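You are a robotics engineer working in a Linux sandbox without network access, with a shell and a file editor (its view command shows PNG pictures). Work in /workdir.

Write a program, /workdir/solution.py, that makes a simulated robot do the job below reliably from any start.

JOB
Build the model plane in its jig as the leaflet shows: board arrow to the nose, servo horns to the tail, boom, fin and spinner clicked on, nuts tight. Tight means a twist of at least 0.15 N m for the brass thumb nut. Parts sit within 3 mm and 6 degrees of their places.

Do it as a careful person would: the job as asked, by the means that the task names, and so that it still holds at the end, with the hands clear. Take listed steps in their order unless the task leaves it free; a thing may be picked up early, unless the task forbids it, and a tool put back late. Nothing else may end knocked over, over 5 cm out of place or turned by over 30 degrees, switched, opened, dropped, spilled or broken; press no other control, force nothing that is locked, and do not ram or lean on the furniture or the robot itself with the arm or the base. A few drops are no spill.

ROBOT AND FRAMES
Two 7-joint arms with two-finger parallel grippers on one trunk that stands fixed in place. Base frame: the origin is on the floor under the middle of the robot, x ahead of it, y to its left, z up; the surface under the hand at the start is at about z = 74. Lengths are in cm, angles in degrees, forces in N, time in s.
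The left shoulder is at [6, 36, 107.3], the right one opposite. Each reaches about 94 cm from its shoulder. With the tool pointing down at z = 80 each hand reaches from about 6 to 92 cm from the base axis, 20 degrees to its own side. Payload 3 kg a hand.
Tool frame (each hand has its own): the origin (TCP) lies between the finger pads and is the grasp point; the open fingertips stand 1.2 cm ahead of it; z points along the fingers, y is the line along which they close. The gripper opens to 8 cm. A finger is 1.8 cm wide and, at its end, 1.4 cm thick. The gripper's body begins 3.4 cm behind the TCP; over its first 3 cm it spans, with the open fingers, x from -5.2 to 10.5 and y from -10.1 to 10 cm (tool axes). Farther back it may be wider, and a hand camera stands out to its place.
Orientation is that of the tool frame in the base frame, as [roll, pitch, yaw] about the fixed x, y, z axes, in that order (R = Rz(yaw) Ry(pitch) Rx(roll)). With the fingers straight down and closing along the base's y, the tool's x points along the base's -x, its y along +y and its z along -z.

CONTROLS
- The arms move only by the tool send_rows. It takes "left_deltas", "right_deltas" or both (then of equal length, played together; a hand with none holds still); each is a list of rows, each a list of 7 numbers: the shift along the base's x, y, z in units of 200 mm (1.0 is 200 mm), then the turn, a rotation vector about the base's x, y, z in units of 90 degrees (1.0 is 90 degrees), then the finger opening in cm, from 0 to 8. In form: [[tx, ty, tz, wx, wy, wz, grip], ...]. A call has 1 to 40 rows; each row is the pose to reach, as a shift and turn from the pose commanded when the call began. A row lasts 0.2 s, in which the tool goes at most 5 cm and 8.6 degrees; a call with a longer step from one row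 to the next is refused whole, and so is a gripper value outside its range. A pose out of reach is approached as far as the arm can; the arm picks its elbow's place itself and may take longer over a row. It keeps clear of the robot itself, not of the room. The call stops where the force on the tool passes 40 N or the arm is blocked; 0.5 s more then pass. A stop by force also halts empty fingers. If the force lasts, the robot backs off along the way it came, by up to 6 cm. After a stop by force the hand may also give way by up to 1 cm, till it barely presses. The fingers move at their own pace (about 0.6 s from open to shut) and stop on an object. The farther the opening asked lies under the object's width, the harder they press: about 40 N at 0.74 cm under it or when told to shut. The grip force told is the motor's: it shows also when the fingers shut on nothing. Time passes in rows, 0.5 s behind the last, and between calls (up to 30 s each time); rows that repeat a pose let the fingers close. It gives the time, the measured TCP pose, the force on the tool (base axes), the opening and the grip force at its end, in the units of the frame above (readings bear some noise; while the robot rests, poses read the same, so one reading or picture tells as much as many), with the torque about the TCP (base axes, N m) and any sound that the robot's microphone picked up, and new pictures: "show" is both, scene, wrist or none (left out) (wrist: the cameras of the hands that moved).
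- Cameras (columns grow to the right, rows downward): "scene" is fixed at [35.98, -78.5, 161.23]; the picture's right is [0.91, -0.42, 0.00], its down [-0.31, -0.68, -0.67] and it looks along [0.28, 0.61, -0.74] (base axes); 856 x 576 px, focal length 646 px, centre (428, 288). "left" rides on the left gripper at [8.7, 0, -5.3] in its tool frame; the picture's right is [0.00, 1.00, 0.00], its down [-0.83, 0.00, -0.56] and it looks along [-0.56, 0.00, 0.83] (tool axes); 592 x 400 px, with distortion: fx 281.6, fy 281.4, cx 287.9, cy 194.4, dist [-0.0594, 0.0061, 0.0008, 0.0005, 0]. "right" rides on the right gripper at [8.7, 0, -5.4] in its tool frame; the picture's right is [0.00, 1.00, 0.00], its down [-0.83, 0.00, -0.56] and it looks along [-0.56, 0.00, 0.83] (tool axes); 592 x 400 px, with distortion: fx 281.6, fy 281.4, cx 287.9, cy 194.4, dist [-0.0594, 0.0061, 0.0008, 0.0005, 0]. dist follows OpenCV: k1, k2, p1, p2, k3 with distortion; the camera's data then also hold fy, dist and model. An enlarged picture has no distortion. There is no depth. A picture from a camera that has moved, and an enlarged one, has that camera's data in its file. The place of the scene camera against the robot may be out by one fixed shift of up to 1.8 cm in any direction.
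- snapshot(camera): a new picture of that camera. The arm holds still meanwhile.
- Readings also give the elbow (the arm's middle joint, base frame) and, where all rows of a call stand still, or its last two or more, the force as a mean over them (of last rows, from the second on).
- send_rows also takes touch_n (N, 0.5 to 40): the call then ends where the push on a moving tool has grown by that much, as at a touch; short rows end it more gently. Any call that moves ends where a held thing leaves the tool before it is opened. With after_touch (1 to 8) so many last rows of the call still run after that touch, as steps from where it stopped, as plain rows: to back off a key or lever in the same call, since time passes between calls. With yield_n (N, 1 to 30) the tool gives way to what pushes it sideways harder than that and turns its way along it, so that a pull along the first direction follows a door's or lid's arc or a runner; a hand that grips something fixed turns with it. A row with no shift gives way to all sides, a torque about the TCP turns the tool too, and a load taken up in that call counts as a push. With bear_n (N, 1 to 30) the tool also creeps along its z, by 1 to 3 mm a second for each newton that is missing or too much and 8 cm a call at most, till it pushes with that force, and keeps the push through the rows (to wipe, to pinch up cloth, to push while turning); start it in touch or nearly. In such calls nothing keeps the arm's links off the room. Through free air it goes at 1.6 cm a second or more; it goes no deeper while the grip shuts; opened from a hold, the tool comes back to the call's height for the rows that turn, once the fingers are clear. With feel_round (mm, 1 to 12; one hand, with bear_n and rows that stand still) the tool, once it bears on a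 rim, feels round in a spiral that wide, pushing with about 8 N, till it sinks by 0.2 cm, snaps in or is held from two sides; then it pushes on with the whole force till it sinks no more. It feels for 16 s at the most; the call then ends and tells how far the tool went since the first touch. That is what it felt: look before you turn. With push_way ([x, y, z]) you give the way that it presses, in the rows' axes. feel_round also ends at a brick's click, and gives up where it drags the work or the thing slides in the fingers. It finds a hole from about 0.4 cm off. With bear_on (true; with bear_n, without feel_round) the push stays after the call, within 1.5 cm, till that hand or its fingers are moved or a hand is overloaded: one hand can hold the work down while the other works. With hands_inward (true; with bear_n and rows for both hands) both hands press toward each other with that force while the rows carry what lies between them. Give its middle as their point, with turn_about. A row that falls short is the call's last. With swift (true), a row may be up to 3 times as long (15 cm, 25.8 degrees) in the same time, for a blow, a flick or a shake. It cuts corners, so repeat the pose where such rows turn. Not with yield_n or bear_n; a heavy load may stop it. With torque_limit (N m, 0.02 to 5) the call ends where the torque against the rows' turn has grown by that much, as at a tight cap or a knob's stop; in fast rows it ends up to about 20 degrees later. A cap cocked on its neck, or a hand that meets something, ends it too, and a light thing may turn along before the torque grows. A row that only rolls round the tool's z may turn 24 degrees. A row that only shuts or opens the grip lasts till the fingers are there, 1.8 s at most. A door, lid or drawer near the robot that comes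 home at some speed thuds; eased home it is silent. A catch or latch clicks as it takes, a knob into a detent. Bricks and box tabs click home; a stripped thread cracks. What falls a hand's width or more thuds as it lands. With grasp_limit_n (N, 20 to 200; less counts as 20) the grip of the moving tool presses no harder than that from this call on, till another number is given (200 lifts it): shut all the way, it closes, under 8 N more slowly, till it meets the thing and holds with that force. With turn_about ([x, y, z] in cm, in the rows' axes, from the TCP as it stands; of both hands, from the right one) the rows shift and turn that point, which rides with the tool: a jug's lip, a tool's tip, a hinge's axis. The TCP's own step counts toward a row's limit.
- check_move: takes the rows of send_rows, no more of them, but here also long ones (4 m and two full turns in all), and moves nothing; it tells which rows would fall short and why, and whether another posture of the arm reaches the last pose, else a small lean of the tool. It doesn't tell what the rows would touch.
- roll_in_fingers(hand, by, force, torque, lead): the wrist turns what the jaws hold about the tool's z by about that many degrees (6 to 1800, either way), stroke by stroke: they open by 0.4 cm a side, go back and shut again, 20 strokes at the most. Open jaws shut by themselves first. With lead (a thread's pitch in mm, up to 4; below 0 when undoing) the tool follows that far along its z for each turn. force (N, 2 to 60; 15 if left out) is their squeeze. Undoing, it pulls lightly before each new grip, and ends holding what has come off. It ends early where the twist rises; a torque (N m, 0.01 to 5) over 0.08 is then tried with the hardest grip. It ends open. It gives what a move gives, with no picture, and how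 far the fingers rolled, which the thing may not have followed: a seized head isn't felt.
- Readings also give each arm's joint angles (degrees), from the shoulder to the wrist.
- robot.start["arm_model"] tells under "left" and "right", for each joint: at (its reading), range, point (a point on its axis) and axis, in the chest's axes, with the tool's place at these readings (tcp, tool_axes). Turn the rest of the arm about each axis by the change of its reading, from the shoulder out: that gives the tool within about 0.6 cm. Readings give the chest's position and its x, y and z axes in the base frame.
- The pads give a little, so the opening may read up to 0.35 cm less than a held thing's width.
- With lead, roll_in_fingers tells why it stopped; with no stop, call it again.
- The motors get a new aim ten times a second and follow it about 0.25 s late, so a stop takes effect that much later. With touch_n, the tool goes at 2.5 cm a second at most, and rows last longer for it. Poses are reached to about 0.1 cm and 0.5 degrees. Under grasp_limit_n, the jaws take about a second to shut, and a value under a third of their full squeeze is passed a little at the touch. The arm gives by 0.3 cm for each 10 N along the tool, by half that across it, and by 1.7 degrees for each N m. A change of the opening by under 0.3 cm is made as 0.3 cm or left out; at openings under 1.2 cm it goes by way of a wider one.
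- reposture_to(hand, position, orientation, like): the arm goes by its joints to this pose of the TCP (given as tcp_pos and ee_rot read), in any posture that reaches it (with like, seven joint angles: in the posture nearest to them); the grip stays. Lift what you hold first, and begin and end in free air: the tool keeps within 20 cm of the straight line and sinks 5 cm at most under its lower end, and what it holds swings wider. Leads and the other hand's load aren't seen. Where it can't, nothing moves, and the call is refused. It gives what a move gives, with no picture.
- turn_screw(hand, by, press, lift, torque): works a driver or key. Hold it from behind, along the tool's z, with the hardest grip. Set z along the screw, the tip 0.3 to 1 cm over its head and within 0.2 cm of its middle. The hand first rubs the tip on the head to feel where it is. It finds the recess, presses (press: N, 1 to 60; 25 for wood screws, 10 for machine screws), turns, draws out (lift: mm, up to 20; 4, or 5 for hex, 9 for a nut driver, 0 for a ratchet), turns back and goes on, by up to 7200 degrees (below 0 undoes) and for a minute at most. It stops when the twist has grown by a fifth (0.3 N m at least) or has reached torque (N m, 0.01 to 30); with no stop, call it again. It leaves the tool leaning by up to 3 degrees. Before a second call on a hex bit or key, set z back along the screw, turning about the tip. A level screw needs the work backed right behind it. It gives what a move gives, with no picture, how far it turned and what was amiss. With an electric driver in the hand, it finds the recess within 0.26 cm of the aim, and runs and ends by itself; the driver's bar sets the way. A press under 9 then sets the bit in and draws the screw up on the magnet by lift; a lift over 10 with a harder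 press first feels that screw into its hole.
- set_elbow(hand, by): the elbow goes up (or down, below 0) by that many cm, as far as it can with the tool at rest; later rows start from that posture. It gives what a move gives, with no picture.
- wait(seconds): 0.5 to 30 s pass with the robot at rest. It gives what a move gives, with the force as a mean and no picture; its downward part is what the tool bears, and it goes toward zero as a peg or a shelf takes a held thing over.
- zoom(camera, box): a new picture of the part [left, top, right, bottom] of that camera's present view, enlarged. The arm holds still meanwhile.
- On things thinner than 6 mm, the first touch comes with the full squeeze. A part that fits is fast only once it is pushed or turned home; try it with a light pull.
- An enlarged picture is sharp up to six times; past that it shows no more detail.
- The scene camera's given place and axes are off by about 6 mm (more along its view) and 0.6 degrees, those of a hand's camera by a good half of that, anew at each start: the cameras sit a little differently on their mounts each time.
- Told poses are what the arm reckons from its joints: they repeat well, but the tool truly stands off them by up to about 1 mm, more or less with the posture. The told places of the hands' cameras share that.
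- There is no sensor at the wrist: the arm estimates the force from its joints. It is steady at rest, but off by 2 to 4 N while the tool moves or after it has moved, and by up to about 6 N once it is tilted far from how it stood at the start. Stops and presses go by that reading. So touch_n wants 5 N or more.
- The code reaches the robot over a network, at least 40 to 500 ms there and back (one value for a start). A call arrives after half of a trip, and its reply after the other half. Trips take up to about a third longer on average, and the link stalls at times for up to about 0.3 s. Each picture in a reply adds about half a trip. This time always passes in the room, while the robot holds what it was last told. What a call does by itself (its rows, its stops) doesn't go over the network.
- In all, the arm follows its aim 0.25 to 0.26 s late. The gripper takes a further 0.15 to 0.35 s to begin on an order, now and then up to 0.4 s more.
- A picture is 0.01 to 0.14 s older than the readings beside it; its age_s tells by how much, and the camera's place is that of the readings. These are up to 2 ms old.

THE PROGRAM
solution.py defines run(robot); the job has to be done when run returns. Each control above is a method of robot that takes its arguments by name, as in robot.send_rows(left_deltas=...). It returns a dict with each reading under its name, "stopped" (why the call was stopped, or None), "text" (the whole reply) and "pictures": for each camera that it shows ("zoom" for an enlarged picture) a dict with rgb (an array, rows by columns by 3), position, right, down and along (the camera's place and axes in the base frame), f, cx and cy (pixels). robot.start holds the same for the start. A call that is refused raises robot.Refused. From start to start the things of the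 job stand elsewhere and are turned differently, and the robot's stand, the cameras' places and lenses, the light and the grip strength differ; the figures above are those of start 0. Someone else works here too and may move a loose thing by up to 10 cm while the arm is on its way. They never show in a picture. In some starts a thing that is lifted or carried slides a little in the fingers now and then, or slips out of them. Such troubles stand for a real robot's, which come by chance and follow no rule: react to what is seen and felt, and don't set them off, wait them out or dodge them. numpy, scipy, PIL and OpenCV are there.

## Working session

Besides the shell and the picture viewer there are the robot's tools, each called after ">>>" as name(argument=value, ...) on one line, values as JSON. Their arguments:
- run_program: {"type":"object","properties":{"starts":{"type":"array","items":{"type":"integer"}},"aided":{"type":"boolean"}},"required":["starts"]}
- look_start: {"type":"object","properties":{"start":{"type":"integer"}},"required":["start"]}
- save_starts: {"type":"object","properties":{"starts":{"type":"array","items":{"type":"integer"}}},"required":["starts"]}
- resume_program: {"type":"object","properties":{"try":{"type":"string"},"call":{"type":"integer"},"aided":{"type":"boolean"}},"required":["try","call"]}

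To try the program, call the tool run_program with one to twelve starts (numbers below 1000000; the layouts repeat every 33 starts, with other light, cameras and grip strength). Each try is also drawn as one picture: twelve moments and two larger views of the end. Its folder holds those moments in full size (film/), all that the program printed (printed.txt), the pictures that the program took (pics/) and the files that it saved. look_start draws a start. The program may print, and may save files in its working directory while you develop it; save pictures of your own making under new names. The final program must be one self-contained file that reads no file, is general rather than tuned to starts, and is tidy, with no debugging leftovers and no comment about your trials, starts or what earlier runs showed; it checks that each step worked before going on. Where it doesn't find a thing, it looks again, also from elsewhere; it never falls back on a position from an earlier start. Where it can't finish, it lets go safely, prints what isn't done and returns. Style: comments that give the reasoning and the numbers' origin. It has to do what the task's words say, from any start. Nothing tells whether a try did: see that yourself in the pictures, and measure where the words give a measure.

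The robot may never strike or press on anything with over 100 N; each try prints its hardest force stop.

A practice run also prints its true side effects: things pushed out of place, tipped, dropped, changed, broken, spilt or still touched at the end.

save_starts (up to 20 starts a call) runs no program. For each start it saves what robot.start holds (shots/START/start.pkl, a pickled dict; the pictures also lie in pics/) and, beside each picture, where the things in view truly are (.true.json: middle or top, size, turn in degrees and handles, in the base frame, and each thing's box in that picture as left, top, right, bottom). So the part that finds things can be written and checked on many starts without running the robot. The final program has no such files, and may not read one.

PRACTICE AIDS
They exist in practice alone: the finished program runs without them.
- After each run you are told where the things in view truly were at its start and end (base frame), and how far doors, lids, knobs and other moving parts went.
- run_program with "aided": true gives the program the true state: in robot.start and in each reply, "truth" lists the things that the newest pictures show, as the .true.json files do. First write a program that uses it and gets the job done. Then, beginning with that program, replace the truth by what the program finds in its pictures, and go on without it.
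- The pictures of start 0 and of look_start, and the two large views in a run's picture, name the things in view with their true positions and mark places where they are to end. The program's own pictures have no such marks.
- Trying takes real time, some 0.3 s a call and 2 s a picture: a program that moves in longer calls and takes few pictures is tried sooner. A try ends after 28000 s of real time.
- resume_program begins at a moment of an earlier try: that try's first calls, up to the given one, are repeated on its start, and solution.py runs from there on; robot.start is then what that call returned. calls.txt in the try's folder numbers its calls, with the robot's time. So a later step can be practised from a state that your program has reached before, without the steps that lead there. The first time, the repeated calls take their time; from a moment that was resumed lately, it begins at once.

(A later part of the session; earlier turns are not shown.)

```bash
cd /workdir && cat src/d_find.py src/d_kinds.py src/e_chain.py
```

```text
# ----------------------------------------------------------------------------------------------
# Finding things by their colours.
# ----------------------------------------------------------------------------------------------

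class View:
    """A picture's colours, with the pixels struck out that known things cover."""

    def __init__(self, picture, known):
        self.picture = picture
        self.hidden = picture.covered([*known, *picture.hand], 2)
        self.paints = np.array(list(picture.paints(self.hidden).values()))

    def strike(self, shape, T):
        self.hidden |= self.picture.covered([(shape, T)], 2)

    def sample(self, paint, points):
        """How well the pixels at these points agree with the paints of these numbers, and whether they are in view."""
        T = self.picture.T.astype(points.dtype)
        uv = self.picture.pixels((points - T[:3, 3]) @ T[:3, :3])
        inside = self.picture.inside(uv)
        u, v = np.where(inside, np.moveaxis(uv, -1, 0) + 0.5, 0).astype(int)
        seen = inside & ~self.hidden[v, u]
        return seen * self.paints[paint, v, u] / np.float32(255), seen

    def blobs(self, paint, z, area):
        """The patches of that paint, taken to lie at height z: how unlike the area (cm2) each is, and its middle."""
        mask = (self.paints[list(PAINTS).index(paint)] > 127) & ~self.hidden
        _, _, stats, centres = cv2.connectedComponentsWithStats(mask.astype(np.uint8))
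        points = self.picture.on_level(centres[1:], z)
        depth = np.maximum(apply(inv(self.picture.T), points)[:, 2], 1)
        unlike = np.abs(np.log(stats[1:, cv2.CC_STAT_AREA] * (depth / self.picture.f) ** 2 / area))
        return [blob for blob in zip(unlike, points) if blob[0] < 2.3]


class Pattern:
    """Coloured spots on a shape in one way of lying, to be laid over views."""

    def __init__(self, shape, rest, key, spots=350):
        area = sum(solid.hull.area for solid in shape.solids)
        points, normals, paints = shape.surface(np.sqrt(area / spots))
        sky = apply(inv(rest), [*ring(0, 0, 40, 28, 6), (0, 0, 50)])
        open_sky = np.mean([~shape.hides(eye, points + 0.02 * normals) for eye in sky], 0)
        points, normals = apply(rest, points), normals @ rest[:3, :3].T
        keep = np.array([paint in PAINTS for paint in paints]) & (open_sky > 0.2)
        self.points, self.normals = points[keep], normals[keep]
        self.paint = np.array([list(PAINTS).index(paint) for paint in paints[keep]])
        # Open faces show their paint best, and a small patch of another paint tells more than its size.
        self.weight = open_sky[keep] ** 2
        self.weight /= np.sqrt(np.bincount(self.paint, self.weight))[self.paint]
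        self.weight /= self.weight.sum()
        keyed = (paints[keep] == key) * (np.clip(self.normals[:, 2], 0, 1) + 0.1) * open_sky[keep]
        self.shape, self.rest, self.key, self.shows = shape, rest, key, keyed.any()
        if self.shows:
            self.anchor, self.area = keyed @ self.points / keyed.sum(), keyed.sum() * area / spots

    def placed(self, x, y, z, yaw):
        return shift(x, y, z) @ turn(Z, np.degrees(yaw)) @ shift(*-self.anchor[:2]) @ self.rest

    def agreement(self, views, trials, z):
        """For rows of (x, y, yaw): the weight of the spots that show their paint, and of those that show at all."""
        R = spin(Z, trials[:, 2]).astype(np.float32)
        points = (self.points - (*self.anchor[:2], -z)).astype(np.float32) @ R.swapaxes(1, 2)
        points[..., :2] += trials[:, None, :2]
        normals = self.normals.astype(np.float32) @ R.swapaxes(1, 2)
        right, seen = np.zeros((2, len(trials)))
        for view in views:
            facing = (normals @ unit(view.picture.eye - points.mean(1)).astype(np.float32)[..., None])[..., 0]
            weight = self.weight * np.maximum(facing, 0)
            agree, shows = view.sample(self.paint, points)
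            right += np.sum(weight * agree, 1)
            seen += np.sum(weight * shows, 1)
        return right, seen

    def search(self, views, seed, z, yaws):
        """The best places near the seed, each turned another way: (merit, share of the spots that agree, pose)."""
        at = np.r_[seed[:2], z + self.anchor[2]]
        views = [v for v in views if v.picture.inside(v.picture.project(at), -40)]
        trials = np.c_[np.tile(seed[:2], (len(yaws), 1)), yaws]
        right, seen = self.agreement(views, trials, z)
        merit = right - 0.5 * seen
        peaks = np.flatnonzero((merit >= np.roll(merit, 1)) & (merit >= np.roll(merit, -1)) & (right > 0.3 * seen))
        steps = np.array(list(itertools.product((0, -1, 1), repeat=3)), float)
        radius = np.linalg.norm(self.points - self.anchor, axis=1).max()
        found = []
        for best in trials[peaks[np.argsort(-merit[peaks])[:3]]]:
            for step in min(0.25 * radius, 1.2) * np.array([1, 1, 0.7, 0.5, 0.3, 0.2, 0.1]):
                near = best + steps * (step, step, step / radius)
                right, seen = self.agreement(views, near, z)
                i = np.argmax(right - 0.5 * seen)
                best = near[i]
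            found.append((right[i] - 0.5 * seen[i], right[i] / (seen[i] + 0.03), self.placed(*best[:2], z, best[2])))
        return found


def candidates(patterns, views, z, allowed):
    """Places on the level z where one of the patterns fits the views, best first."""
    found = []
    for pattern in patterns:
        seeds = []
        blobs = [blob for view in views for blob in view.blobs(pattern.key, z + pattern.anchor[2], pattern.area)]
        for _, point in sorted(blobs, key=lambda blob: blob[0]):
            if allowed(point) and all(np.linalg.norm(point - seed) > 0.5 + 0.2 * pattern.shape.radius for seed in seeds):
                seeds.append(point)
        for seed in seeds[:12]:
            found += pattern.search(views, seed, z, np.radians(np.arange(0, 360, 10)))
    return sorted(found, key=lambda f: -f[0])


# ----------------------------------------------------------------------------------------------
# The parts: how each can lie, where it can be held, and where it goes.
# ----------------------------------------------------------------------------------------------

def spins(count):
    return [turn(Z, 360 * k / count) for k in range(count)]


def site(axis, x, y, z, cost=0.0):
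    """Two opposite faces (or lines, on a round body) for the pads: those of this box across that axis.
    The cost marks a poorer hold, such as one far from where the part is pushed home."""
    return axis, np.array([x, y, z], float), cost


class Kind:
    """`rests` are the ways it lies on the table as turns about x and y, the `usual` first ones being those of a
    part that was laid out rather than dropped.  `alike` are the turns that leave it looking the same."""

    def __init__(self, name, shape, keys, rests, sites, alike=1, usual=1):
        self.name, self.shape, self.keys, self.sites, self.usual = name, shape, keys.split(), sites, usual
        self.alike, self.round = spins(alike), alike > 4
        turns = [turn(X, a) @ turn(Y, b) for a, b in rests]
        self.rests = [shift(0, 0, -apply(R, shape.points)[:, 2].min()) @ R for R in turns]

    def same(self, A, B, cm, degrees):
        """Whether two poses of it agree that well."""
        slant = np.degrees(np.arccos(np.clip(A[:3, 2] @ B[:3, 2], -1, 1)))
        return np.linalg.norm(apply(A, self.shape.middle) - apply(B, self.shape.middle)) < cm \
            and (slant if self.round else min(angle_between(A @ S, B) for S in self.alike)) < degrees

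    def levelled(self, T):
        """The same pose, but of a round part on its side with its y axis level."""
        if self.round and abs(T[2, 2]) < 0.7:
            return T @ turn(Z, np.degrees(np.arctan2(-T[2, 1], -T[2, 0])))
        return T

    def grounded(self, T, z):
        """The pose raised or lowered to rest on the level z."""
        return shift(0, 0, z - apply(T, self.shape.points)[:, 2].min()) @ T

    def settled(self, T, z):
        """The pose that it comes to when let go on the level z."""
        ups = np.array([S[:3, :3] @ rest[2, :3] for rest in self.rests for S in self.alike]) @ T[:3, :3].T
        middle = apply(T, self.shape.middle)
        rock = pose(rotation(np.cross(ups[ups[:, 2].argmax()], Z)), middle) @ shift(*-middle)
        return self.levelled(self.grounded(rock @ T, z))

    @cached_property
    def grips(self):
        """Half a turn brings a round part's grips onto those with the fingers swapped."""
        return [Grip(self.shape, site, sign, angle) for site in self.sites for sign in SIDES[self.round:]
                for angle in range(0, 360, 10)]

    @cached_property
    def patterns(self):
        """One for each rest, by the first of the key paints that shows in it."""
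        return [next(p for p in (Pattern(self.shape, rest, key) for key in self.keys) if p.shows) for rest in self.rests]


UP, OVER, LEFT, RIGHT, FRONT, BACK = (0, 0), (180, 0), (90, 0), (-90, 0), (0, 90), (0, -90)

SERVO = Kind("servo", servo_shape(), "white", [UP, LEFT, RIGHT],
             [site(1, (-1.4, 1.4), (-0.65, 0.65), (0, 2.6)), site(0, (-1.95, 1.95), (-0.64, 0.64), (1.85, 2.05), 1)])
RECEIVER = Kind("receiver", receiver_shape(), "purple", [UP, LEFT, FRONT],
                [site(1, (-0.95, 0.95), (-2, 2), (0.15, 1.65)), site(0, (-1.1, 1.1), (-1.85, 1.85), (0.15, 1.65))], 2)
BATTERY = Kind("battery", battery_shape(), "yellow", [UP, OVER, LEFT],
               [site(1, (-2.85, 2.85), (-1.5, 1.5), (0.25, 1.95)), site(0, (-3.1, 3.1), (-1.25, 1.25), (0.25, 1.95), 1)], 2)
SPACER = Kind("spacer", spacer_shape(), "blue", [UP, FRONT], [site(1, (0, 0), (-0.6, 0.6), (0, 1.27))], 24)
BOARD = Kind("board", board_shape(), "mint", [UP, OVER],
             [site(1, (-1.1, 1.1), (-2.5, 2.5), (0, 1.1)),
              *[site(0, (-1.1, 1.1), (y - 0.25, y + 0.25), (0.16, 1.1), 2) for y in (-2.25, 2.25)]])
BOOM = Kind("boom", boom_shape(), "orange", [UP, LEFT, RIGHT],
            [site(1, (-2, 2), (-1, 1), (0, 2)), site(2, (-2, 2), (-1, 1), (0, 2), 2),
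             *[site(axis, (x - 2.3, x + 2.3), (-0.7, 0.7), (0, 1.4), 1) for axis in (1, 2) for x in (-4.4, -9)],
             site(1, (-15.8, -11.4), (-1, 1), (0, 1.4), 2), site(0, (-15.05, -12.15), (0, 0), (1.4, 3.65), 2)], usual=3)
TAILPLANE = Kind("tailplane", tailplane_shape(), "card", [UP, OVER],
                 [site(1, (-2.2, 2.2), (-0.8, 0.8), (0.3, 1.2)), site(0, (-2.2, 2.2), (-0.8, 0.8), (0.3, 1.2), 0.5)])
FIN = Kind("fin", fin_shape(), "card", [(96.4, 0), (-96.4, 0), UP],
           [site(0, (-2.2, 2.2), (-0.9, 0.9), (0, 1.4)), site(1, (-2.2, 2.2), (-0.9, 0.9), (0, 1.4)),
            site(2, (-2.2, 2.2), (-0.9, -0.3), (0, 1.4), 2), site(2, (-2.2, 2.2), (0.3, 0.9), (0, 1.4), 2)], usual=2)
WINGS = [Kind(f"{paint}-tipped wing", wing_shape(s, paint), paint + " card", [UP, (180 + 12 * s, 0)],
              [site(1, (-2.4, 2.4), (-0.9, 0.9), (0.3, 3)), site(0, (-2.4, 2.4), (-0.9, 0.9), (0.3, 3), 0.3)])
         for s, paint in ((1, "red"), (-1, "green"))]
BRIDGE = Kind("bridge", bridge_shape(), "orange", [UP],
              [site(0, (-1.3, 1.3), (y - 2, y + 2), (0, 0.79), abs(y) / 3) for y in (0, 4.7)], 2)
NUT = Kind("thumb nut", nut_shape(), "brass", [UP, OVER, FRONT], [site(1, (0, 0), (-1.22, 1.22), (0.3, 1.27))], 24)
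MOTOR = Kind("motor", motor_shape(), "red", [UP, (0, 101.7)], [site(1, (0, 0), (-1.4, 1.4), (0.4, 2.82))], 4)
PROPELLER = Kind("propeller", propeller_shape(), "black", [UP], [site(1, (0, 0), (-0.75, 0.75), (0, 1))], 2)
SPINNER = Kind("spinner", spinner_shape(), "white", [(0, 97), UP], [site(1, (0, 0), (-1.1, 1.1), (0, 1.16))], 24, usual=2)

# Large and distinct parts are looked for first, so that their pixels can't be taken for a smaller one's.
KIT = [*WINGS, TAILPLANE, FIN, BOOM, BRIDGE, BATTERY, PROPELLER, MOTOR, BOARD, RECEIVER, *[NUT] * 2, *[SPACER] * 4,
       *[SERVO] * 2, SPINNER]


class Part:
    """One piece of the kit.  T is its pose (None while unknown), `in_hand` its pose in the tool that holds it."""

    def __init__(self, kind):
        self.kind, self.shape = kind, kind.shape
        self.T, self.in_hand, self.mounted = None, None, False


class Step:
    """One part's place, as a pose in the frame of what it goes on: an earlier step's part, or else the fuselage.

    It comes in against `out` (in that frame) and is guided over the last `lead` cm.  `fix` is how it is made fast.
    """

    def __init__(self, kind, place, lead, on=None, out=Z, fix=None):
        self.kind, self.place, self.lead, self.on, self.out, self.fix = kind, place, lead, on, np.array(out), fix
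        self.part = None


def leaflet_steps():
    """The steps in the leaflet's order.  Heights are sums of the parts' own; leads are those of pegs and pockets."""
    boom = Step(BOOM, shift(-15.21, 0, PAD_TOP), 1.63, fix="click")
    motor = Step(MOTOR, shift(13.09, 0, SHAFT_Z) @ turn(Y, 90), 3.1)
    return [*[Step(SERVO, shift(-5.8, 1.7 * s, FLOOR), 1.0) for s in SIDES],
            Step(RECEIVER, shift(-10.4, 0, FLOOR), 0.6), Step(BATTERY, shift(9.2, 0, FLOOR), 0.8),
            *[Step(SPACER, shift(1.8 * s, 1.8 * t, FLOOR), 2.4) for s in SIDES for t in SIDES],
            Step(BOARD, shift(0, 0, FLOOR + 1.27), 1.14), boom,
            Step(TAILPLANE, shift(-13.6, 0, 1.4), 2.4, boom), Step(FIN, shift(-13.6, 0, 2.6), 1.2, boom, fix="click"),
            *[Step(wing, shift(2.8, 5.5 * s, PAD_TOP), 4.84) for wing, s in zip(WINGS, (1, -1))],
            Step(BRIDGE, shift(4.0, 0, PAD_TOP + 3.0), 1.84),
            *[Step(NUT, shift(4.0, 5.5 * s, PAD_TOP + 3.79), 1.05, fix="thread") for s in SIDES], motor,
            Step(PROPELLER, shift(0, 0, 3.35), 2.13, motor), Step(SPINNER, shift(0, 0, 4.35), 1.13, motor, fix="click")]


# ----------------------------------------------------------------------------------------------
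# The arm's joints and the gripper's shape.
# ----------------------------------------------------------------------------------------------

DOWN = turn(Y, 180)

# The gripper in its tool frame, from the given figures and from pictures of it.  A finger is drawn from its pad outward.
FINGER = Shape([box(-0.9, 0.9, 0, 1.47, -0.6, 1.2, "black"),
                slab([(0.85, -0.5), (1.55, -0.5), (2.6, -2.1), (1.75, -2.1)], -1.0, 1.0, "white", SIDEWAYS),
                box(-1.05, 1.05, 1.2, 2.6, -3.4, -2.1, "white")], step=0.3, slack=0.08)
PALM = Shape([slab([(s * x, z) for s in SIDES for x, z in ((1.8, -3.4), (2.1, -4.2), (2.7, -9))], -10.3, 10.3, "white", turn(X, 90)),
              box(-5.2, -2, -1.7, 1.7, -8, -4.6, "black"),
              slab([(7.2, -6.3), (9.5, -5), (10.75, -6.85), (8.55, -8.25)], -1.4, 1.4, "black", turn(X, 90)),
              slab([(2.5, -8.9), (8.3, -6.7), (8.5, -7.7), (2.5, -10)], -1.4, 1.4, "black", turn(X, 90)),
              lathe(0, 0, [(-11, 3.4), (-9, 3.4)], "white", 10), lathe(0, 0, [(-17, 4.6), (-11, 4.6)], "white", 10),
              box(-3.2, 3.2, 0, 9.3, -14.7, -11.3, "white")], step=1.0, slack=0.08)


def fingers(T, opening):
    """The two fingers as (shape, pose) pairs; nothing else of the gripper shows in its camera."""
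    return [(FINGER, T @ turn(Z, angle) @ shift(0, opening / 2, 0)) for angle in (0, 180)]


def swing(axis, p, q):
    """The angle about the axis that takes p to q."""
    return np.arctan2(np.cross(p, q) @ axis, np.sum(p * q, -1) - (p @ axis) * (q @ axis))


def two_swings(outer, inner, p, q):
    """Angles about two square axes that take p to q, inner one first: both answers, on a new first axis."""
    with np.errstate(invalid="ignore"):
        rest = np.sqrt(np.sum(p * p, -1) - (p @ inner) ** 2 - (q @ outer) ** 2)
    between = (p @ inner)[..., None] * inner + (q @ outer)[..., None] * outer \
        + np.stack([rest, -rest])[..., None] * np.cross(outer, inner)
    return swing(outer, between, q), swing(inner, p, between)


class Chain:
    """The seven joints of one arm.  The first three meet in the shoulder, the fifth and sixth in the wrist."""

    def __init__(self, start, side):
        model = start["arm_model"][side]
        chest = pose(np.array(start["chest axes"], float).T, start["chest position"])
        self.at, self.range = np.array(model["at"], float), np.array(model["range"], float)
        self.points, self.axes = apply(chest, model["point"]), unit(np.array(model["axis"]) @ chest[:3, :3].T)
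        self.tool = chest @ pose(Rotation.from_matrix(np.array(model["tool_axes"]).T).as_matrix(), model["tcp"])
        self.shoulder = self.points[0]

    def links(self, q):
        """How each link has moved from where the model shows it."""
        T, out = np.eye(4), []
        for point, axis, angle in zip(self.points, self.axes, np.radians(q - self.at)):
            R = rotation(axis * angle)
            T = T @ pose(R, point - R @ point)
            out.append(T)
        return out

    def forward(self, q):
        return self.links(q)[-1] @ self.tool

    def balls(self, q):
        """Centres and radii of balls that enclose elbow, forearm and wrist, which bulges along joint 6."""
        links = self.links(q)
        elbow, wrist, head = (apply(links[k], self.points[k]) for k in (3, 4, 6))
        across = 6.5 * links[4][:3, :3] @ self.axes[5]
        fore = wrist + 0.3 * (elbow - wrist)
        return (np.array([elbow, (elbow + wrist) / 2, fore + across, fore - across, wrist + across, wrist - across,
                          wrist, head]), np.array([11, 9, 6, 6, 6, 6, 6.5, 6]))

    def solutions(self, T, last):
        """The postures that reach T with these angles of joint 7, in closed form (Paden and Kahan)."""
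        a, S, P4, W, P7 = self.axes, *self.points[[0, 3, 4, 6]]
        moved = T @ inv(self.tool)
        R = moved[:3, :3] @ spin(a[6], -np.radians(last - self.at[6]))
        to_shoulder = S - apply(moved, P7) - R @ (W - P7)
        u, v = W - P4, S - P4
        bend = swing(a[3], u, v)
        with np.errstate(invalid="ignore"):
            d4 = bend - np.sign(bend) * np.arccos((u @ u + v @ v - np.sum(to_shoulder ** 2, 1))
                                                  / (2 * np.linalg.norm(u) * np.linalg.norm(v)))
        d5, d6 = two_swings(a[4], a[5], np.einsum("nij,ni->nj", R, to_shoulder), spin(a[3], -d4) @ v - u)
        upper = R @ np.swapaxes(spin(a[3], d4) @ spin(a[4], d5) @ spin(a[5], d6), -1, -2)
        d1, d2 = two_swings(a[0], a[1], a[2], upper @ a[2])
        d3 = swing(a[2], a[1], np.swapaxes(spin(a[0], d1) @ spin(a[1], d2), -1, -2) @ upper @ a[1])
        q = np.stack(np.broadcast_arrays(*np.degrees(np.broadcast_arrays(d1, d2, d3, d4, d5, d6)),
                                         last - self.at[6]), -1).reshape(-1, 7) + self.at
        middle = self.range.mean(1)
        q = (q - middle + 180) % 360 - 180 + middle
        return q[np.isfinite(q).all(1)]

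    def strain(self, q):
        """How awkward postures are: elbow swung aside, joints near their ends, arm stretched (straight at 27)."""
        # The elbow's bend follows from the distance alone, so it may come closer to its end than the others.
        margin = np.minimum(q - self.range[:, 0], self.range[:, 1] - q + (0, 0, 0, 4, 0, 0, 0))
        aside = np.sin(np.radians(q[:, 1])) * np.sin(np.radians(q[:, 2]))
        cost = (aside / 0.45) ** 2 + (q[:, 2] / 90) ** 2 + (q[:, 4] / 110) ** 4 \
            + np.sum((np.maximum(28 - margin, 0) / 16) ** 2, 1) + (np.maximum(70 - q[:, 3], 0) / 22) ** 2
        return np.where((margin.min(1) > 7) & (q[:, 3] > 40), cost, np.inf)

    def posture(self, T, near=None):
        """The least awkward posture for T (of those like `near`) and its strain, or (None, inf)."""
        # Where the arm lies in one plane, its elbow swings far for a tiny turn of joint 7: look closely there.
        flat = -np.degrees(swing(self.axes[6], self.points[4] - self.points[6],
                                 apply(self.tool @ inv(T), self.shoulder) - self.points[6])) + self.at[6]
        close = np.r_[0, np.outer(SIDES, 0.02 * 1.35 ** np.arange(19)).ravel()]
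        best, last = (None, np.inf), np.r_[np.arange(*self.range[6], 4.0), flat + close, flat + 180 + close]
        for _ in range(3):
            q = self.solutions(T, last)
            cost = self.strain(q)
            rank = cost if near is None else cost + np.sum(((q - near) / 25) ** 2, 1)
            if not np.isfinite(cost).any():
                break
            best = q[rank.argmin()], cost[rank.argmin()]
            if abs(best[0][2]) < 5 and near is None:
                break
            last = best[0][6] + close
        return best
```

```bash
cd /workdir && cat src/f_arm.py src/g_grip.py
```

```text
# ----------------------------------------------------------------------------------------------
# Keeping clear of things, and moving an arm.
# ----------------------------------------------------------------------------------------------

class Trouble(Exception):
    """A step went wrong; the message says what was seen or felt."""


class Obstacles:
    """Things to keep clear of, as (shape, pose) pairs, in a room whose table and walls go with the plane's frame."""

    FAR = 2.5
    # The wall behind the tail stands 65 cm or more from the tray's middle, the one behind the leaflet 45 cm.
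    WALLS = np.array([(1, 0, 0, 64.5), (0, -1, 0, 44)], float)

    def __init__(self, plane, things):
        self.plane = plane
        self.points = np.vstack([apply(T, shape.cloud) for shape, T in things]).astype(np.float32)
        self.walls = self.WALLS @ inv(plane)

    @cached_property
    def tree(self):
        return cKDTree(self.points)

    def _room(self, points, radii=0):
        walls = (points @ self.walls[:, :3].T + self.walls[:, 3]).min(1)
        return (np.minimum(walls, points[:, 2] - self.plane[2, 3]) - radii).min()

    def _local(self, T, low, high):
        local = (self.points - T[:3, 3].astype(np.float32)) @ T[:3, :3].astype(np.float32)
        for k in range(3):
            local = local[(local[:, k] > low[k] - self.FAR) & (local[:, k] < high[k] + self.FAR)]
        return local

    def gap(self, shape, T):
        """The gap between a shape and the things, up to FAR."""
        local = self._local(T, shape.middle - shape.size / 2, shape.middle + shape.size / 2)
        return -shape.depth(local).max(initial=-self.FAR)

    def hand_gaps(self, T, opening):
        """The gaps of the fingers to things, and of the gripper's body to things, table and walls."""
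        local = self._local(T, (-5.2, -10.3, -17), (10.75, 10.3, 1.2))
        near = local[(np.abs(local[:, 0]) < 1 + self.FAR) & (local[:, 2] > -3.4 - self.FAR)]
        near[:, 1] = np.abs(near[:, 1]) - opening / 2
        tips = -FINGER.depth(near[near[:, 1] < 2.6 + self.FAR]).max(initial=-self.FAR)
        body = -PALM.depth(local[local[:, 2] < -3.4 + self.FAR]).max(initial=-self.FAR)
        return tips, min(body, self._room(apply(T, PALM.points)))

    def arm_gap(self, balls, other):
        """The gap of an arm's balls to the room and the things; to the other arm's balls 4 cm more are kept."""
        centres, radii = balls
        apart = np.linalg.norm(centres[:, None] - other[0], axis=2) - radii[:, None] - other[1] - 4
        things = self.tree.query(centres[2:], distance_upper_bound=12)[0] - radii[2:]
        return min(apart.min(), things.min(), self._room(centres, radii))


class Arm:
    """One arm with its gripper and camera.  `aim` is the pose last commanded, `tool` the one last read."""

    def __init__(self, robot, side):
        self.robot, self.side = robot, side
        self.chain, self.camera = Chain(robot.start, side), Camera()
        self.read(robot.start)
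        self.aim, self.opening, self.clicks = self.tool, 8.0, 0
        lens = robot.start["pictures"][side]
        self.lens = Picture(lens, self.camera)
        self.mount = inv(self.tool) @ self.lens.told
        # It waits high up by its own shoulder, where the other arm never needs to go.
        self.parking = shift(36, 34 if side == "left" else -40, 112) @ DOWN
        self.parked = self.chain.posture(self.parking)[0]

    def balls(self, q):
        """Balls round the arm and its gripper, for the other arm to avoid."""
        centres, radii = self.chain.balls(q)
        return np.vstack([centres, apply(self.chain.forward(q), [(2, 0, -6)])]), np.r_[radii, 11]

    def read(self, reply):
        value = {key[len(self.side) + 1:]: reply[key] for key in reply if key.startswith(self.side + "_")}
        self.tool = pose(Rotation.from_euler("xyz", value["ee_rot"], degrees=True).as_matrix(), value["tcp_pos"])
        self.q, self.gap = np.array(value["joint angles"], float), value["finger_gap"]
        self.force = np.array(value.get("mean force", value["contact_force"]), float)
        self.reply = reply

    def call(self, control, **arguments):
        reply = getattr(self.robot, control)(**arguments)
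        if self.side + "_tcp_pos" in reply:
            self.read(reply)
        self.clicks += "click" in reply["text"]
        return reply

    def rows(self, poses, opening=None, **options):
        """Goes through the poses; returns why it was stopped, if it was."""
        self.opening = self.opening if opening is None else float(np.clip(opening, 0, 8))
        deltas = [[*((T - self.aim)[:3, 3] / 20), *(rotvec(T @ inv(self.aim)) / (np.pi / 2)), self.opening] for T in poses]
        reply = self.call("send_rows", **{self.side + "_deltas": np.array(deltas).tolist()}, **options)
        self.aim = self.tool if reply["stopped"] else poses[-1]
        return reply["stopped"]

    def line(self, T, step=3.0, start=None):
        """Poses from the aim to T, at most `step` cm and twice as many degrees apart."""
        start = self.aim if start is None else start
        count = int(np.clip(np.ceil(max(np.linalg.norm((T - start)[:3, 3]), angle_between(T, start) / 2) / step), 1, 30))
        return [blend(start, T, (k + 1) / count) for k in range(count)]

    def go(self, T, step=1.5, **options):
        """Goes straight to T, where nothing should be in the way."""
        if np.abs(T - self.aim).max() > 1e-4 and self.rows(self.line(T, step), **options):
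            raise Trouble(self.reply["stopped"])

    def feel(self, T, newtons=6.0, step=0.2):
        """Goes slowly toward T till it touches something; returns how far it still is from there."""
        if "left the tool" in (self.rows(self.line(T, step), touch_n=newtons) or ""):
            raise Trouble(self.reply["stopped"])
        return (T - self.tool)[:3, 3]

    def jaws(self, opening):
        if abs(opening - self.opening) > 0.01:
            self.rows([self.aim], opening)

    def swing_to(self, q, T, depth=0):
        """Goes by its joints to the posture q of the pose T, in two halves where the robot refuses the whole."""
        try:
            reply = self.call("reposture_to", hand=self.side, position=T[:3, 3].tolist(), like=q.tolist(),
                              orientation=Rotation.from_matrix(T[:3, :3]).as_euler("xyz", degrees=True).tolist())
        except self.robot.Refused as refusal:
            if depth > 1:
                raise Trouble(f"the {self.side} arm can't go there: {refusal}")
            half = (self.q + q) / 2
            self.swing_to(half, self.chain.forward(half), depth + 1)
            return self.swing_to(q, T, depth + 1)
        self.aim = self.tool if reply["stopped"] else T
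        if reply["stopped"]:
            raise Trouble(reply["stopped"])

    def camera_pose(self, T):
        return T @ self.mount @ self.camera.error

    def picture(self, middle=None, radius=0.0):
        """A picture: the whole view, or enlarged round a ball.  Past six times, it would show no more detail."""
        if middle is None:
            data = self.call("snapshot", camera=self.side)["pictures"][self.side]
        else:
            size, local = np.array([self.lens.width, self.lens.height]), apply(inv(self.camera_pose(self.tool)), middle)
            span = size * np.clip(2 * radius * self.lens.f / max(local[2], 3) / size[1], 1 / 6, 1)
            corner = np.clip(self.lens.pixels(local) - span / 2, 0, size - span)
            box = np.r_[np.floor(corner), np.minimum(np.ceil(corner + span), size)].astype(int).tolist()
            data = self.call("zoom", camera=self.side, box=box)["pictures"]["zoom"]
        return Picture(data, self.camera, fingers(self.tool, self.gap))


# ----------------------------------------------------------------------------------------------
# Grips, and the room that the hand needs for them.
# ----------------------------------------------------------------------------------------------

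class Front:
    """How far ahead along z a shape reaches over each point of the xy plane, when it is grown by a margin."""

    def __init__(self, shape, grown, cell):
        self.cell, self.low = cell, shape.points.min(0)[:2] - grown - 2 * cell
        self.high, self.most = shape.points.max(0)[:2] + grown + 2 * cell, shape.points[:, 2].max() + grown
        xy = np.stack(np.meshgrid(*map(np.arange, self.low, self.high + cell, (cell, cell)), indexing="ij"), -1)
        self.z = np.full(xy.shape[:2], -np.inf, np.float32)
        for solid in shape.solids:
            rise = np.where(np.abs(solid.planes[:, 2]) < 1e-6, 1e-6, solid.planes[:, 2])
            meets = (grown - solid.planes[:, 3] - xy @ solid.planes[:, :2].T) / rise
            ahead, behind = meets[..., rise > 0].min(2), meets[..., rise < 0].max(2)
            self.z = np.where(ahead > behind, np.maximum(self.z, ahead), self.z)
        self.z[[0, -1]] = self.z[:, [0, -1]] = -np.inf

    def travel(self, x, y, z, sideways, most):
        """How far the shape can go along z, up to `most`, before it meets a point: for each shift along x."""
        near = (y > self.low[1]) & (y < self.high[1]) & (z < most + self.most) \
            & (x > self.low[0] + sideways[0]) & (x < self.high[0] + sideways[-1])
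        i = np.clip(((x[near] - sideways[:, None] - self.low[0]) / self.cell + 0.5).astype(int), 0, len(self.z) - 1)
        j = ((y[near] - self.low[1]) / self.cell + 0.5).astype(int)
        return (z[near] - self.z[i, j]).min(1, initial=most + 1)


class Margin:
    """The gaps to keep: from each open pad to the part, from the fingers and from the body to all else."""

    def __init__(self, pads, tips, body, cost):
        self.pads, self.tips, self.body, self.cost = pads, tips, body, cost

    @cached_property
    def fronts(self):
        return Front(FINGER, self.tips, 0.02), Front(PALM, self.body, 0.15)

    def travel(self, points, width, sideways, most, give=0.17):
        """How far the tool can go along its z among these points, while its fingers are free to open, and to
        squeeze till the pads have given."""
        x, y, z = points[points[:, 2] > -24].T
        beside = np.abs(y) - np.clip(np.abs(y) - 0.7, width / 2 - give, width / 2 + self.pads)
        return np.minimum(self.fronts[0].travel(x, beside, z, sideways, most), self.fronts[1].travel(x, y, z, sideways, most))


# A part on the table is known to about 1 mm; in the fuselage, the part itself guides the hand.
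TAKING = Margin(0.6, 0.3, 1.0, 0), Margin(0.3, 0.12, 0.5, 1.5)
LEAVING = Margin(0.35, 0.17, 0.8, 0), Margin(0.12, 0.08, 0.4, 1.0)
OWN = Margin(0.5, 0.1, 0.5, 0)


class Grip:
    """The tool's axes on a site of a part.  T is the tool's pose in the part's frame with the TCP in the site's
    middle; from there it may be shifted `sideways` (tool x) and `deeper` (tool z), at the `costs` of that grid."""

    def __init__(self, shape, site, sign, angle):
        axis, self.bounds, self.cost = site
        y, u, v = np.roll(np.eye(3), -axis, 0)
        z = np.cos(np.radians(angle)) * u + np.sin(np.radians(angle)) * v
        self.T = pose(np.c_[np.cross(sign * y, z), sign * y, z], self.bounds.mean(1))
        self.shape, self.axis, self.width = shape, axis, np.ptp(self.bounds[axis])
        wide, _, deep = np.abs(self.T[:3, :3].T) @ np.ptp(self.bounds, axis=1) / 2
        self.sideways = np.linspace(-1, 1, 15) * (wide + 0.3)
        self.deeper = np.arange(-deep - 0.9, deep + 0.3, 0.05)

    @cached_property
    def costs(self):
        sizes = np.delete(np.ptp(self.bounds, axis=1), self.axis)
        spans = [np.linspace(a, b, 2 + int((b - a) / 0.1))[:1 + 99 * (k != self.axis and b > a)]
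                 for k, (a, b) in enumerate(self.bounds)]
        x, _, z = apply(inv(self.T), list(itertools.product(*spans))).T
        # The pad is 1.8 cm square and ends 1.2 cm ahead of the TCP; its outer mm isn't counted on.
        covered = (np.abs(x - self.sideways[:, None]) < 0.78).astype(float) @ (np.abs(z[:, None] - self.deeper - 0.3) < 0.8)
        share = covered / len(x) / np.prod(np.minimum(1.6 / np.maximum(sizes, 1e-3), 1))
        costs = 3 * (1 - np.minimum(share, 1)) ** 2 + 0.25 * np.abs(self.sideways)[:, None] + 0.1 * np.abs(self.deeper + 0.3)
        free = OWN.travel(apply(inv(self.T), self.shape.cloud), self.width, self.sideways, self.deeper[-1], -OWN.tips - 0.04)
        return np.where((share > 0.28) & (self.deeper < free[:, None]), self.cost + costs, np.inf)

    def at(self, index):
        i, j = np.unravel_index(index, self.costs.shape)
        return self.T @ shift(self.sideways[i], 0, self.deeper[j])

    def crowding(self, T, points, table, margins):
        """Over the grid of shifts: the cost of the widest margin that fits, when the part has the pose T."""
        tool, costs = T @ self.T, np.full(self.costs.shape, np.inf)
        height = tool[2, 3] - table + tool[2, 0] * self.sideways[:, None] + tool[2, 2] * self.deeper
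        local = None
        for margin in reversed(margins):
            tips = (FINGER.points + (0, self.width / 2 + margin.pads, 0)) * np.array([[(1, 1, 1)], [(1, -1, 1)]])
            lowest = min((tips @ tool[2, :3]).min() - min(margin.tips, 0.17), (PALM.points @ tool[2, :3]).min() - margin.body)
            fits = (height + lowest > 0) & np.isfinite(self.costs)
            if not fits.any():
                break
            local = (points - tool[:3, 3].astype(np.float32)) @ tool[:3, :3].astype(np.float32) if local is None else local
            costs[fits & (self.deeper < margin.travel(local, self.width, self.sideways, self.deeper[-1])[:, None])] = margin.cost
        return costs
```

```bash
cd /workdir && cat src/h_bench.py
```

```text
# ----------------------------------------------------------------------------------------------
# The bench: what stands where, and free moves between those things.
# ----------------------------------------------------------------------------------------------

TABLE = 74.0
STAND = Shape(FUSELAGE.solids + JIG.solids, step=0.2)


def looking(arm, eye, at, up):
    """The tool pose that puts the arm's camera at `eye`, looking at a point, with the picture's top toward `up`."""
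    along = unit(np.subtract(at, eye))
    right = unit(np.cross(along, up))
    return pose(np.c_[right, np.cross(along, right), along], eye) @ inv(arm.mount @ arm.camera.error)


class Bench:
    def __init__(self, robot):
        self.robot = robot
        self.arms = [Arm(robot, side) for side in ("left", "right")]
        self.plane, self.leaflet, self.parts = None, None, [Part(kind) for kind in KIT]

    def things(self, *but):
        fixed = [(FUSELAGE, self.plane), (JIG, self.plane), (NEXT_BENCH, self.plane), (LEAFLET, self.leaflet)]
        return [(shape, T) for shape, T in fixed + [(p.shape, p.T) for p in self.parts if p not in but] if T is not None]

    def obstacles(self, *but):
        return Obstacles(self.plane, self.things(*but))

    def log(self, *words):
        print(*words)

    def other(self, arm):
        return self.arms[arm is self.arms[0]]

    def room(self, arm, T, q, obstacles, opening, load=None):
        """The least gap round an arm in this posture, while the other is parked; `load` is (shape, pose in the tool)."""
        other = self.other(arm)
        # The balls are generous, and the fingertips end 1.2 cm ahead of the TCP.
        gaps = [*obstacles.hand_gaps(T, opening), T[2, 3] - self.plane[2, 3] - 1.2,
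                obstacles.arm_gap(arm.chain.balls(q), other.balls(other.parked)) + 2.5]
        if load is not None:
            shape, place = load[0], T @ load[1]
            gaps += [obstacles.gap(shape, place), apply(place, shape.points)[:, 2].min() - self.plane[2, 3]]
        return min(gaps)

    def way_out(self, arm, T, start, *among):
        """The nearest pose and posture with 2 cm of room that a straight line leads to from these, or None."""
        least = self.room(arm, T, start, *among)
        if least >= 2:
            return T, start
        back, aside = -T[:3, 2], self.plane[:3, 1] * np.sign(apply(inv(self.plane), T[:3, 3])[1])
        for way in unit([Z, Z + back, back, Z + aside, Z + 3 * aside, Z + unit(arm.chain.shoulder - T[:3, 3])]):
            q = start
            for distance in (0.6, 1.3, *np.arange(2.1, 18, 1.2)):
                here, last = shift(*distance * way) @ T, q
                q = arm.chain.posture(here, last)[0]
                room = -1 if q is None or np.abs(q - last).max() > 25 else self.room(arm, here, q, *among)
                if room >= 2:
                    return here, q
                if room < min(least - 0.05, 0.25):
                    break
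        return None

    def route(self, arm, start, end, *among):
        """Poses and postures that lead from start to end, or None.  The first and the last leg are straight; between
        them the arm goes by its joints, on a path that is known to about a cm, and as low as there is room."""
        def raised(T, q, z):
            # Far out, the arm can only rise by drawing in as well.
            for back in (0, 3, 6, 10):
                high = shift(*back * unit((arm.chain.shoulder - T[:3, 3]) * (1, 1, 0)) + (0, 0, z - T[2, 3])) @ T
                posture = arm.chain.posture(high, q)[0]
                if posture is not None:
                    return high, posture
            return None, None

        first, last = self.way_out(arm, *start, *among), self.way_out(arm, *end, *among)
        for z in self.plane[2, 3] + np.array([0, 12, 16, 20, 25, 30, 36]) if first and last else ():
            way = [first] + [raised(T, q, z) for T, q in (first, last) if z > T[2, 3] + 1] + [last]
            if all(q is not None for _, q in way):
                path = np.vstack([np.linspace(a, b, int(np.abs(b - a)[:6].sum() / 3 + abs(b - a)[6] / 8) + 2)
                                  for (_, a), (_, b) in zip(way, way[1:])])
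                if all(self.room(arm, arm.chain.forward(q), q, *among) > 1.5 for k in range(5) for q in path[k::5]):
                    return way + [end]
        return None

    def travel(self, arm, T, q=None, part=None):
        """Takes the arm, and the part that it may hold, through free air to the pose T."""
        q = arm.chain.posture(T)[0] if q is None else q
        load = None if part is None else (part.shape, part.in_hand)
        way = q is not None and self.route(arm, (arm.aim, arm.q), (T, q), self.obstacles(part), arm.gap, load)
        if not way:
            raise Trouble(f"no free way for the {arm.side} arm")
        arm.go(way[0][0])
        for place, posture in way[1:-1]:
            arm.swing_to(posture, place)
        arm.go(T)

    def park(self, arm):
        if np.linalg.norm((arm.tool - arm.parking)[:3, 3]) > 1:
            self.travel(arm, arm.parking, arm.parked)

    def find_jig(self, pictures):
        """The plane's frame, from the jig's wood and then from the edges of jig and fuselage."""
        views = [View(picture, []) for picture in pictures]
        wood = Pattern(Shape(JIG.solids + [box(-13, 13, -4.5, 4.5, 6.58, 9.13, "lid")]), np.eye(4), "wood", 700)
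        # The task gives the table's height; the jig stands before the robot with the nose to its right.
        trials = np.array(list(itertools.product(range(40, 86, 2), range(-30, 41, 2), np.radians(range(-110, -69, 8)))))
        right, seen = wood.agreement(views, trials, TABLE)
        best = trials[np.argmax(right - 0.4 * seen)]
        _, share, T = max(wood.search(views, best, TABLE, best[2:]), default=(0, 0, np.eye(4)))
        fit = Fit(STAND, T, pictures, (1, 1, 0.3, 1e-3, 1e-3, 3), 1.2)
        return fit.T if share > 0.45 and fit.support > 0.42 else None

    def stations(self, arm):
        """Where the camera takes stock: over both sides of the jig, then close to the fuselage from three sides."""
        s = 1 if arm.side == "right" else -1
        outer, inner, mid = 37 * s - 3, 12 * s - 3, 3 * s
        return [((outer, -19, 40), (outer, -15, 0), -Y), ((inner, -19, 40), (inner, -15, 0), -Y),
                ((mid, -11, 27), (mid, 0, 8), -Y), ((mid + 11 * s, 0, 27), (mid, 0, 8), s * X),
                ((mid, 10, 27), (mid, 0, 8), Y), ((inner, 16, 36), (inner, 13, 0), Y), ((outer, 16, 36), (outer, 13, 0), Y)]

    def look_from(self, arm, eye, at, up):
        """Takes the camera there, or as far toward there as the arm goes with ease; returns whether it went."""
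        for back in np.arange(0, 20, 2.5):
            T = looking(arm, eye + back * unit((arm.chain.shoulder - eye) * (1, 1, 0)), at, up)
            q, strain = arm.chain.posture(T)
            if strain < 4 and self.route(arm, (arm.aim, arm.q), (T, q), self.obstacles(), arm.gap):
                self.travel(arm, T, q)
                return True
        return False

    def survey(self):
        pictures = []
        for arm in self.arms:
            self.park(self.other(arm))
            arm.jaws(8)
            for eye, at, up in self.stations(arm):
                if self.look_from(arm, *apply(self.plane, [eye, at]), self.plane[:3, :3] @ up):
                    pictures.append(arm.picture())
        return pictures

    def calibrate(self, pictures):
        """Finds the plane's frame and both cameras' true mounts from the fuselage as each picture shows it."""
        cameras = [arm.camera for arm in self.arms]
        for slack in (2.0, 0.5, 0.3):
            # The task gives the mounts' scatter, and that the table is level and at z = 74.
            spread = np.r_[9, 9, 0.1, 1e-5, 1e-5, 1, np.tile([0.4, 0.4, 0.6, 0.007, 0.007, 0.007], 2)]
            so_far = np.r_[0, 0, self.plane[2, 3] - TABLE, 0, 0, 0,
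                           np.ravel([(camera.error[:3, 3], rotvec(camera.error)) for camera in cameras])]
            sightings = []
            for picture in pictures:
                fit = Fit(STAND, self.plane, [picture], (1, 1, 1, 1, 1, 1), slack, pivot=self.plane[:3, 3])
                if fit.support > 0.5 and fit.count > 150:
                    # A camera that truly sits elsewhere shows the fuselage moved the other way.
                    M = inv(fit.frame) @ picture.T
                    by_mount = np.block([[M[:3, :3], np.cross(M[:3, 3], M[:3, :3], axis=0)], [np.zeros((3, 3)), M[:3, :3]]])
                    J = np.hstack([np.eye(6)] + [-by_mount * (picture.camera is camera) for camera in cameras])
                    # The arm's own reckoning is off by some 0.6 mm and 0.08 degrees, differently in each posture.
                    wobble = by_mount @ np.diag([0.06] * 3 + [0.0014] * 3)
                    sightings.append((J, fit.moved, np.linalg.inv(fit.covariance + wobble @ wobble.T)))
            step = np.zeros(18)
            for k in range(4):
                H, b = np.diag(spread ** -2), -so_far / spread ** 2
                for J, moved, weight in sightings:
                    rest = moved - J @ step
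                    weight = weight / (1 + rest @ weight @ rest / 12) if k else weight
                    H, b = H + J.T @ weight @ J, b + J.T @ weight @ moved
                step = np.linalg.solve(H, b)
            self.plane = shift(*step[:3]) @ self.plane @ turn(Z, np.degrees(step[5]))
            for camera, error in zip(cameras, step[6:].reshape(2, 6)):
                camera.error = camera.error @ nudge(error)
        self.log("cal", len(sightings), show(self.plane), [show(c.error) for c in cameras], "rest", np.std([(m - J @ step)[:3] for J, m, _ in sightings], 0))
        return all(sum(J[:, k:k + 6].any() for J, _, _ in sightings) >= 3 for k in (6, 12))

    def find_leaflet(self, pictures):
        """The leaflet's pose: its face is white, and it stands behind the jig."""
        views = [View(picture, [(STAND, self.plane)]) for picture in pictures]
        face = apply(turn(X, 58), [(x, y, 0) for x in np.arange(-20.5, 21) for y in (0.5, 1.5, 3)]
                     + [(s * 20.5, y, 0) for s in SIDES for y in range(4, 14)])
        beside = [(x, y, 0) for x in np.arange(-20.5, 21) for y in (-0.5, -1.5)] \
            + [(s * x, y, 0) for s in SIDES for x in (21.5, 22.5) for y in np.arange(0, 4, 0.4)]
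        trials = [self.plane @ shift(x, y, 0) @ turn(Z, a) for x in range(-12, 9) for y in np.arange(17, 31, 0.5) for a in range(-6, 7, 2)]
        contrast = np.zeros(len(trials))
        for points, sign in ((face, 1), (beside, -1)):
            points = np.array([apply(T, points) for T in trials])
            white, seen = np.sum([view.sample(0, points) for view in views], 0).sum(2)
            contrast += sign * white / (seen + 1)
        fit = Fit(LEAFLET, trials[contrast.argmax()], pictures, (1, 1, 0.05, 0.1, 0.1, 2), 1.0, others=[(STAND, self.plane)],
                  region=lambda points: points[:, 1] < 0.63 * points[:, 2] + 0.1)
        self.log("leaflet", contrast.max(), fit.support, show(inv(self.plane) @ fit.T))
        return fit.T if contrast.max() > 0.15 and fit.support > 0.6 else None

    def on_table(self, point):
        x, y, _ = apply(inv(self.plane), point)
        return -64 < x < 54 and -43 < y < 43

    def settle(self, part, T, pictures, slack):
        """Fits a part that lies on the table to the edges in these pictures."""
        near = [p for p in pictures if p.inside(p.project(apply(T, part.shape.middle)), -20)]
        near = sorted(near, key=lambda p: -p.scale(T[:3, 3]))[:5]
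        tilt = 4 if part.kind is SPINNER else 0.1
        fit = Fit(part.shape, T, near, (slack, slack, 0.05, tilt, tilt, 60 * slack / part.shape.radius), slack,
                  others=self.things(part))
        fit.T = part.kind.levelled(fit.T)
        return fit

    def locate(self, parts, pictures, dropped=False):
        """Looks for these parts in the pictures; those that aren't found are left without a pose."""
        for part in parts:
            part.T = None
        views = [View(picture, self.things()) for picture in pictures]
        for kind in dict.fromkeys(part.kind for part in parts):
            found = candidates(kind.patterns if dropped else kind.patterns[:kind.usual], views, self.plane[2, 3], self.on_table)
            found = [(merit, share, T, apply(T, kind.shape.middle)) for merit, share, T in found if share > 0.55]
            wanted = [part for part in parts if part.kind is kind]
            while wanted and found:
                # Colours tell the place; which way the part lies there, its edges tell better.
                most, _, _, middle = found[0]
                here = [np.linalg.norm(f[3] - middle) < max(0.5 * kind.shape.radius, 1.0) for f in found]
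                rivals = []
                for merit, share, T, _ in itertools.compress(found, here):
                    if merit > 0.6 * most and len(rivals) < 6 and not any(kind.same(T, other, 0.5, 8) for _, other in rivals):
                        rivals.append((share, T))
                found = [f for f, taken in zip(found, here) if not taken]
                fits = [(self.settle(wanted[0], T, pictures, 0.6), share) for share, T in rivals]
                fit, share = max(fits, key=lambda f: f[0].support + 0.7 * f[1])
                self.log(f"{kind.name:18s} merit {most:.2f}", " ".join(f"{s:.2f}/{f.support:.2f}" for f, s in fits), show(fit.T))
                if fit.support > 0.4:
                    wanted.pop(0).T = kind.grounded(fit.T, self.plane[2, 3])
                    for view in views:
                        view.strike(kind.shape, fit.T)
```

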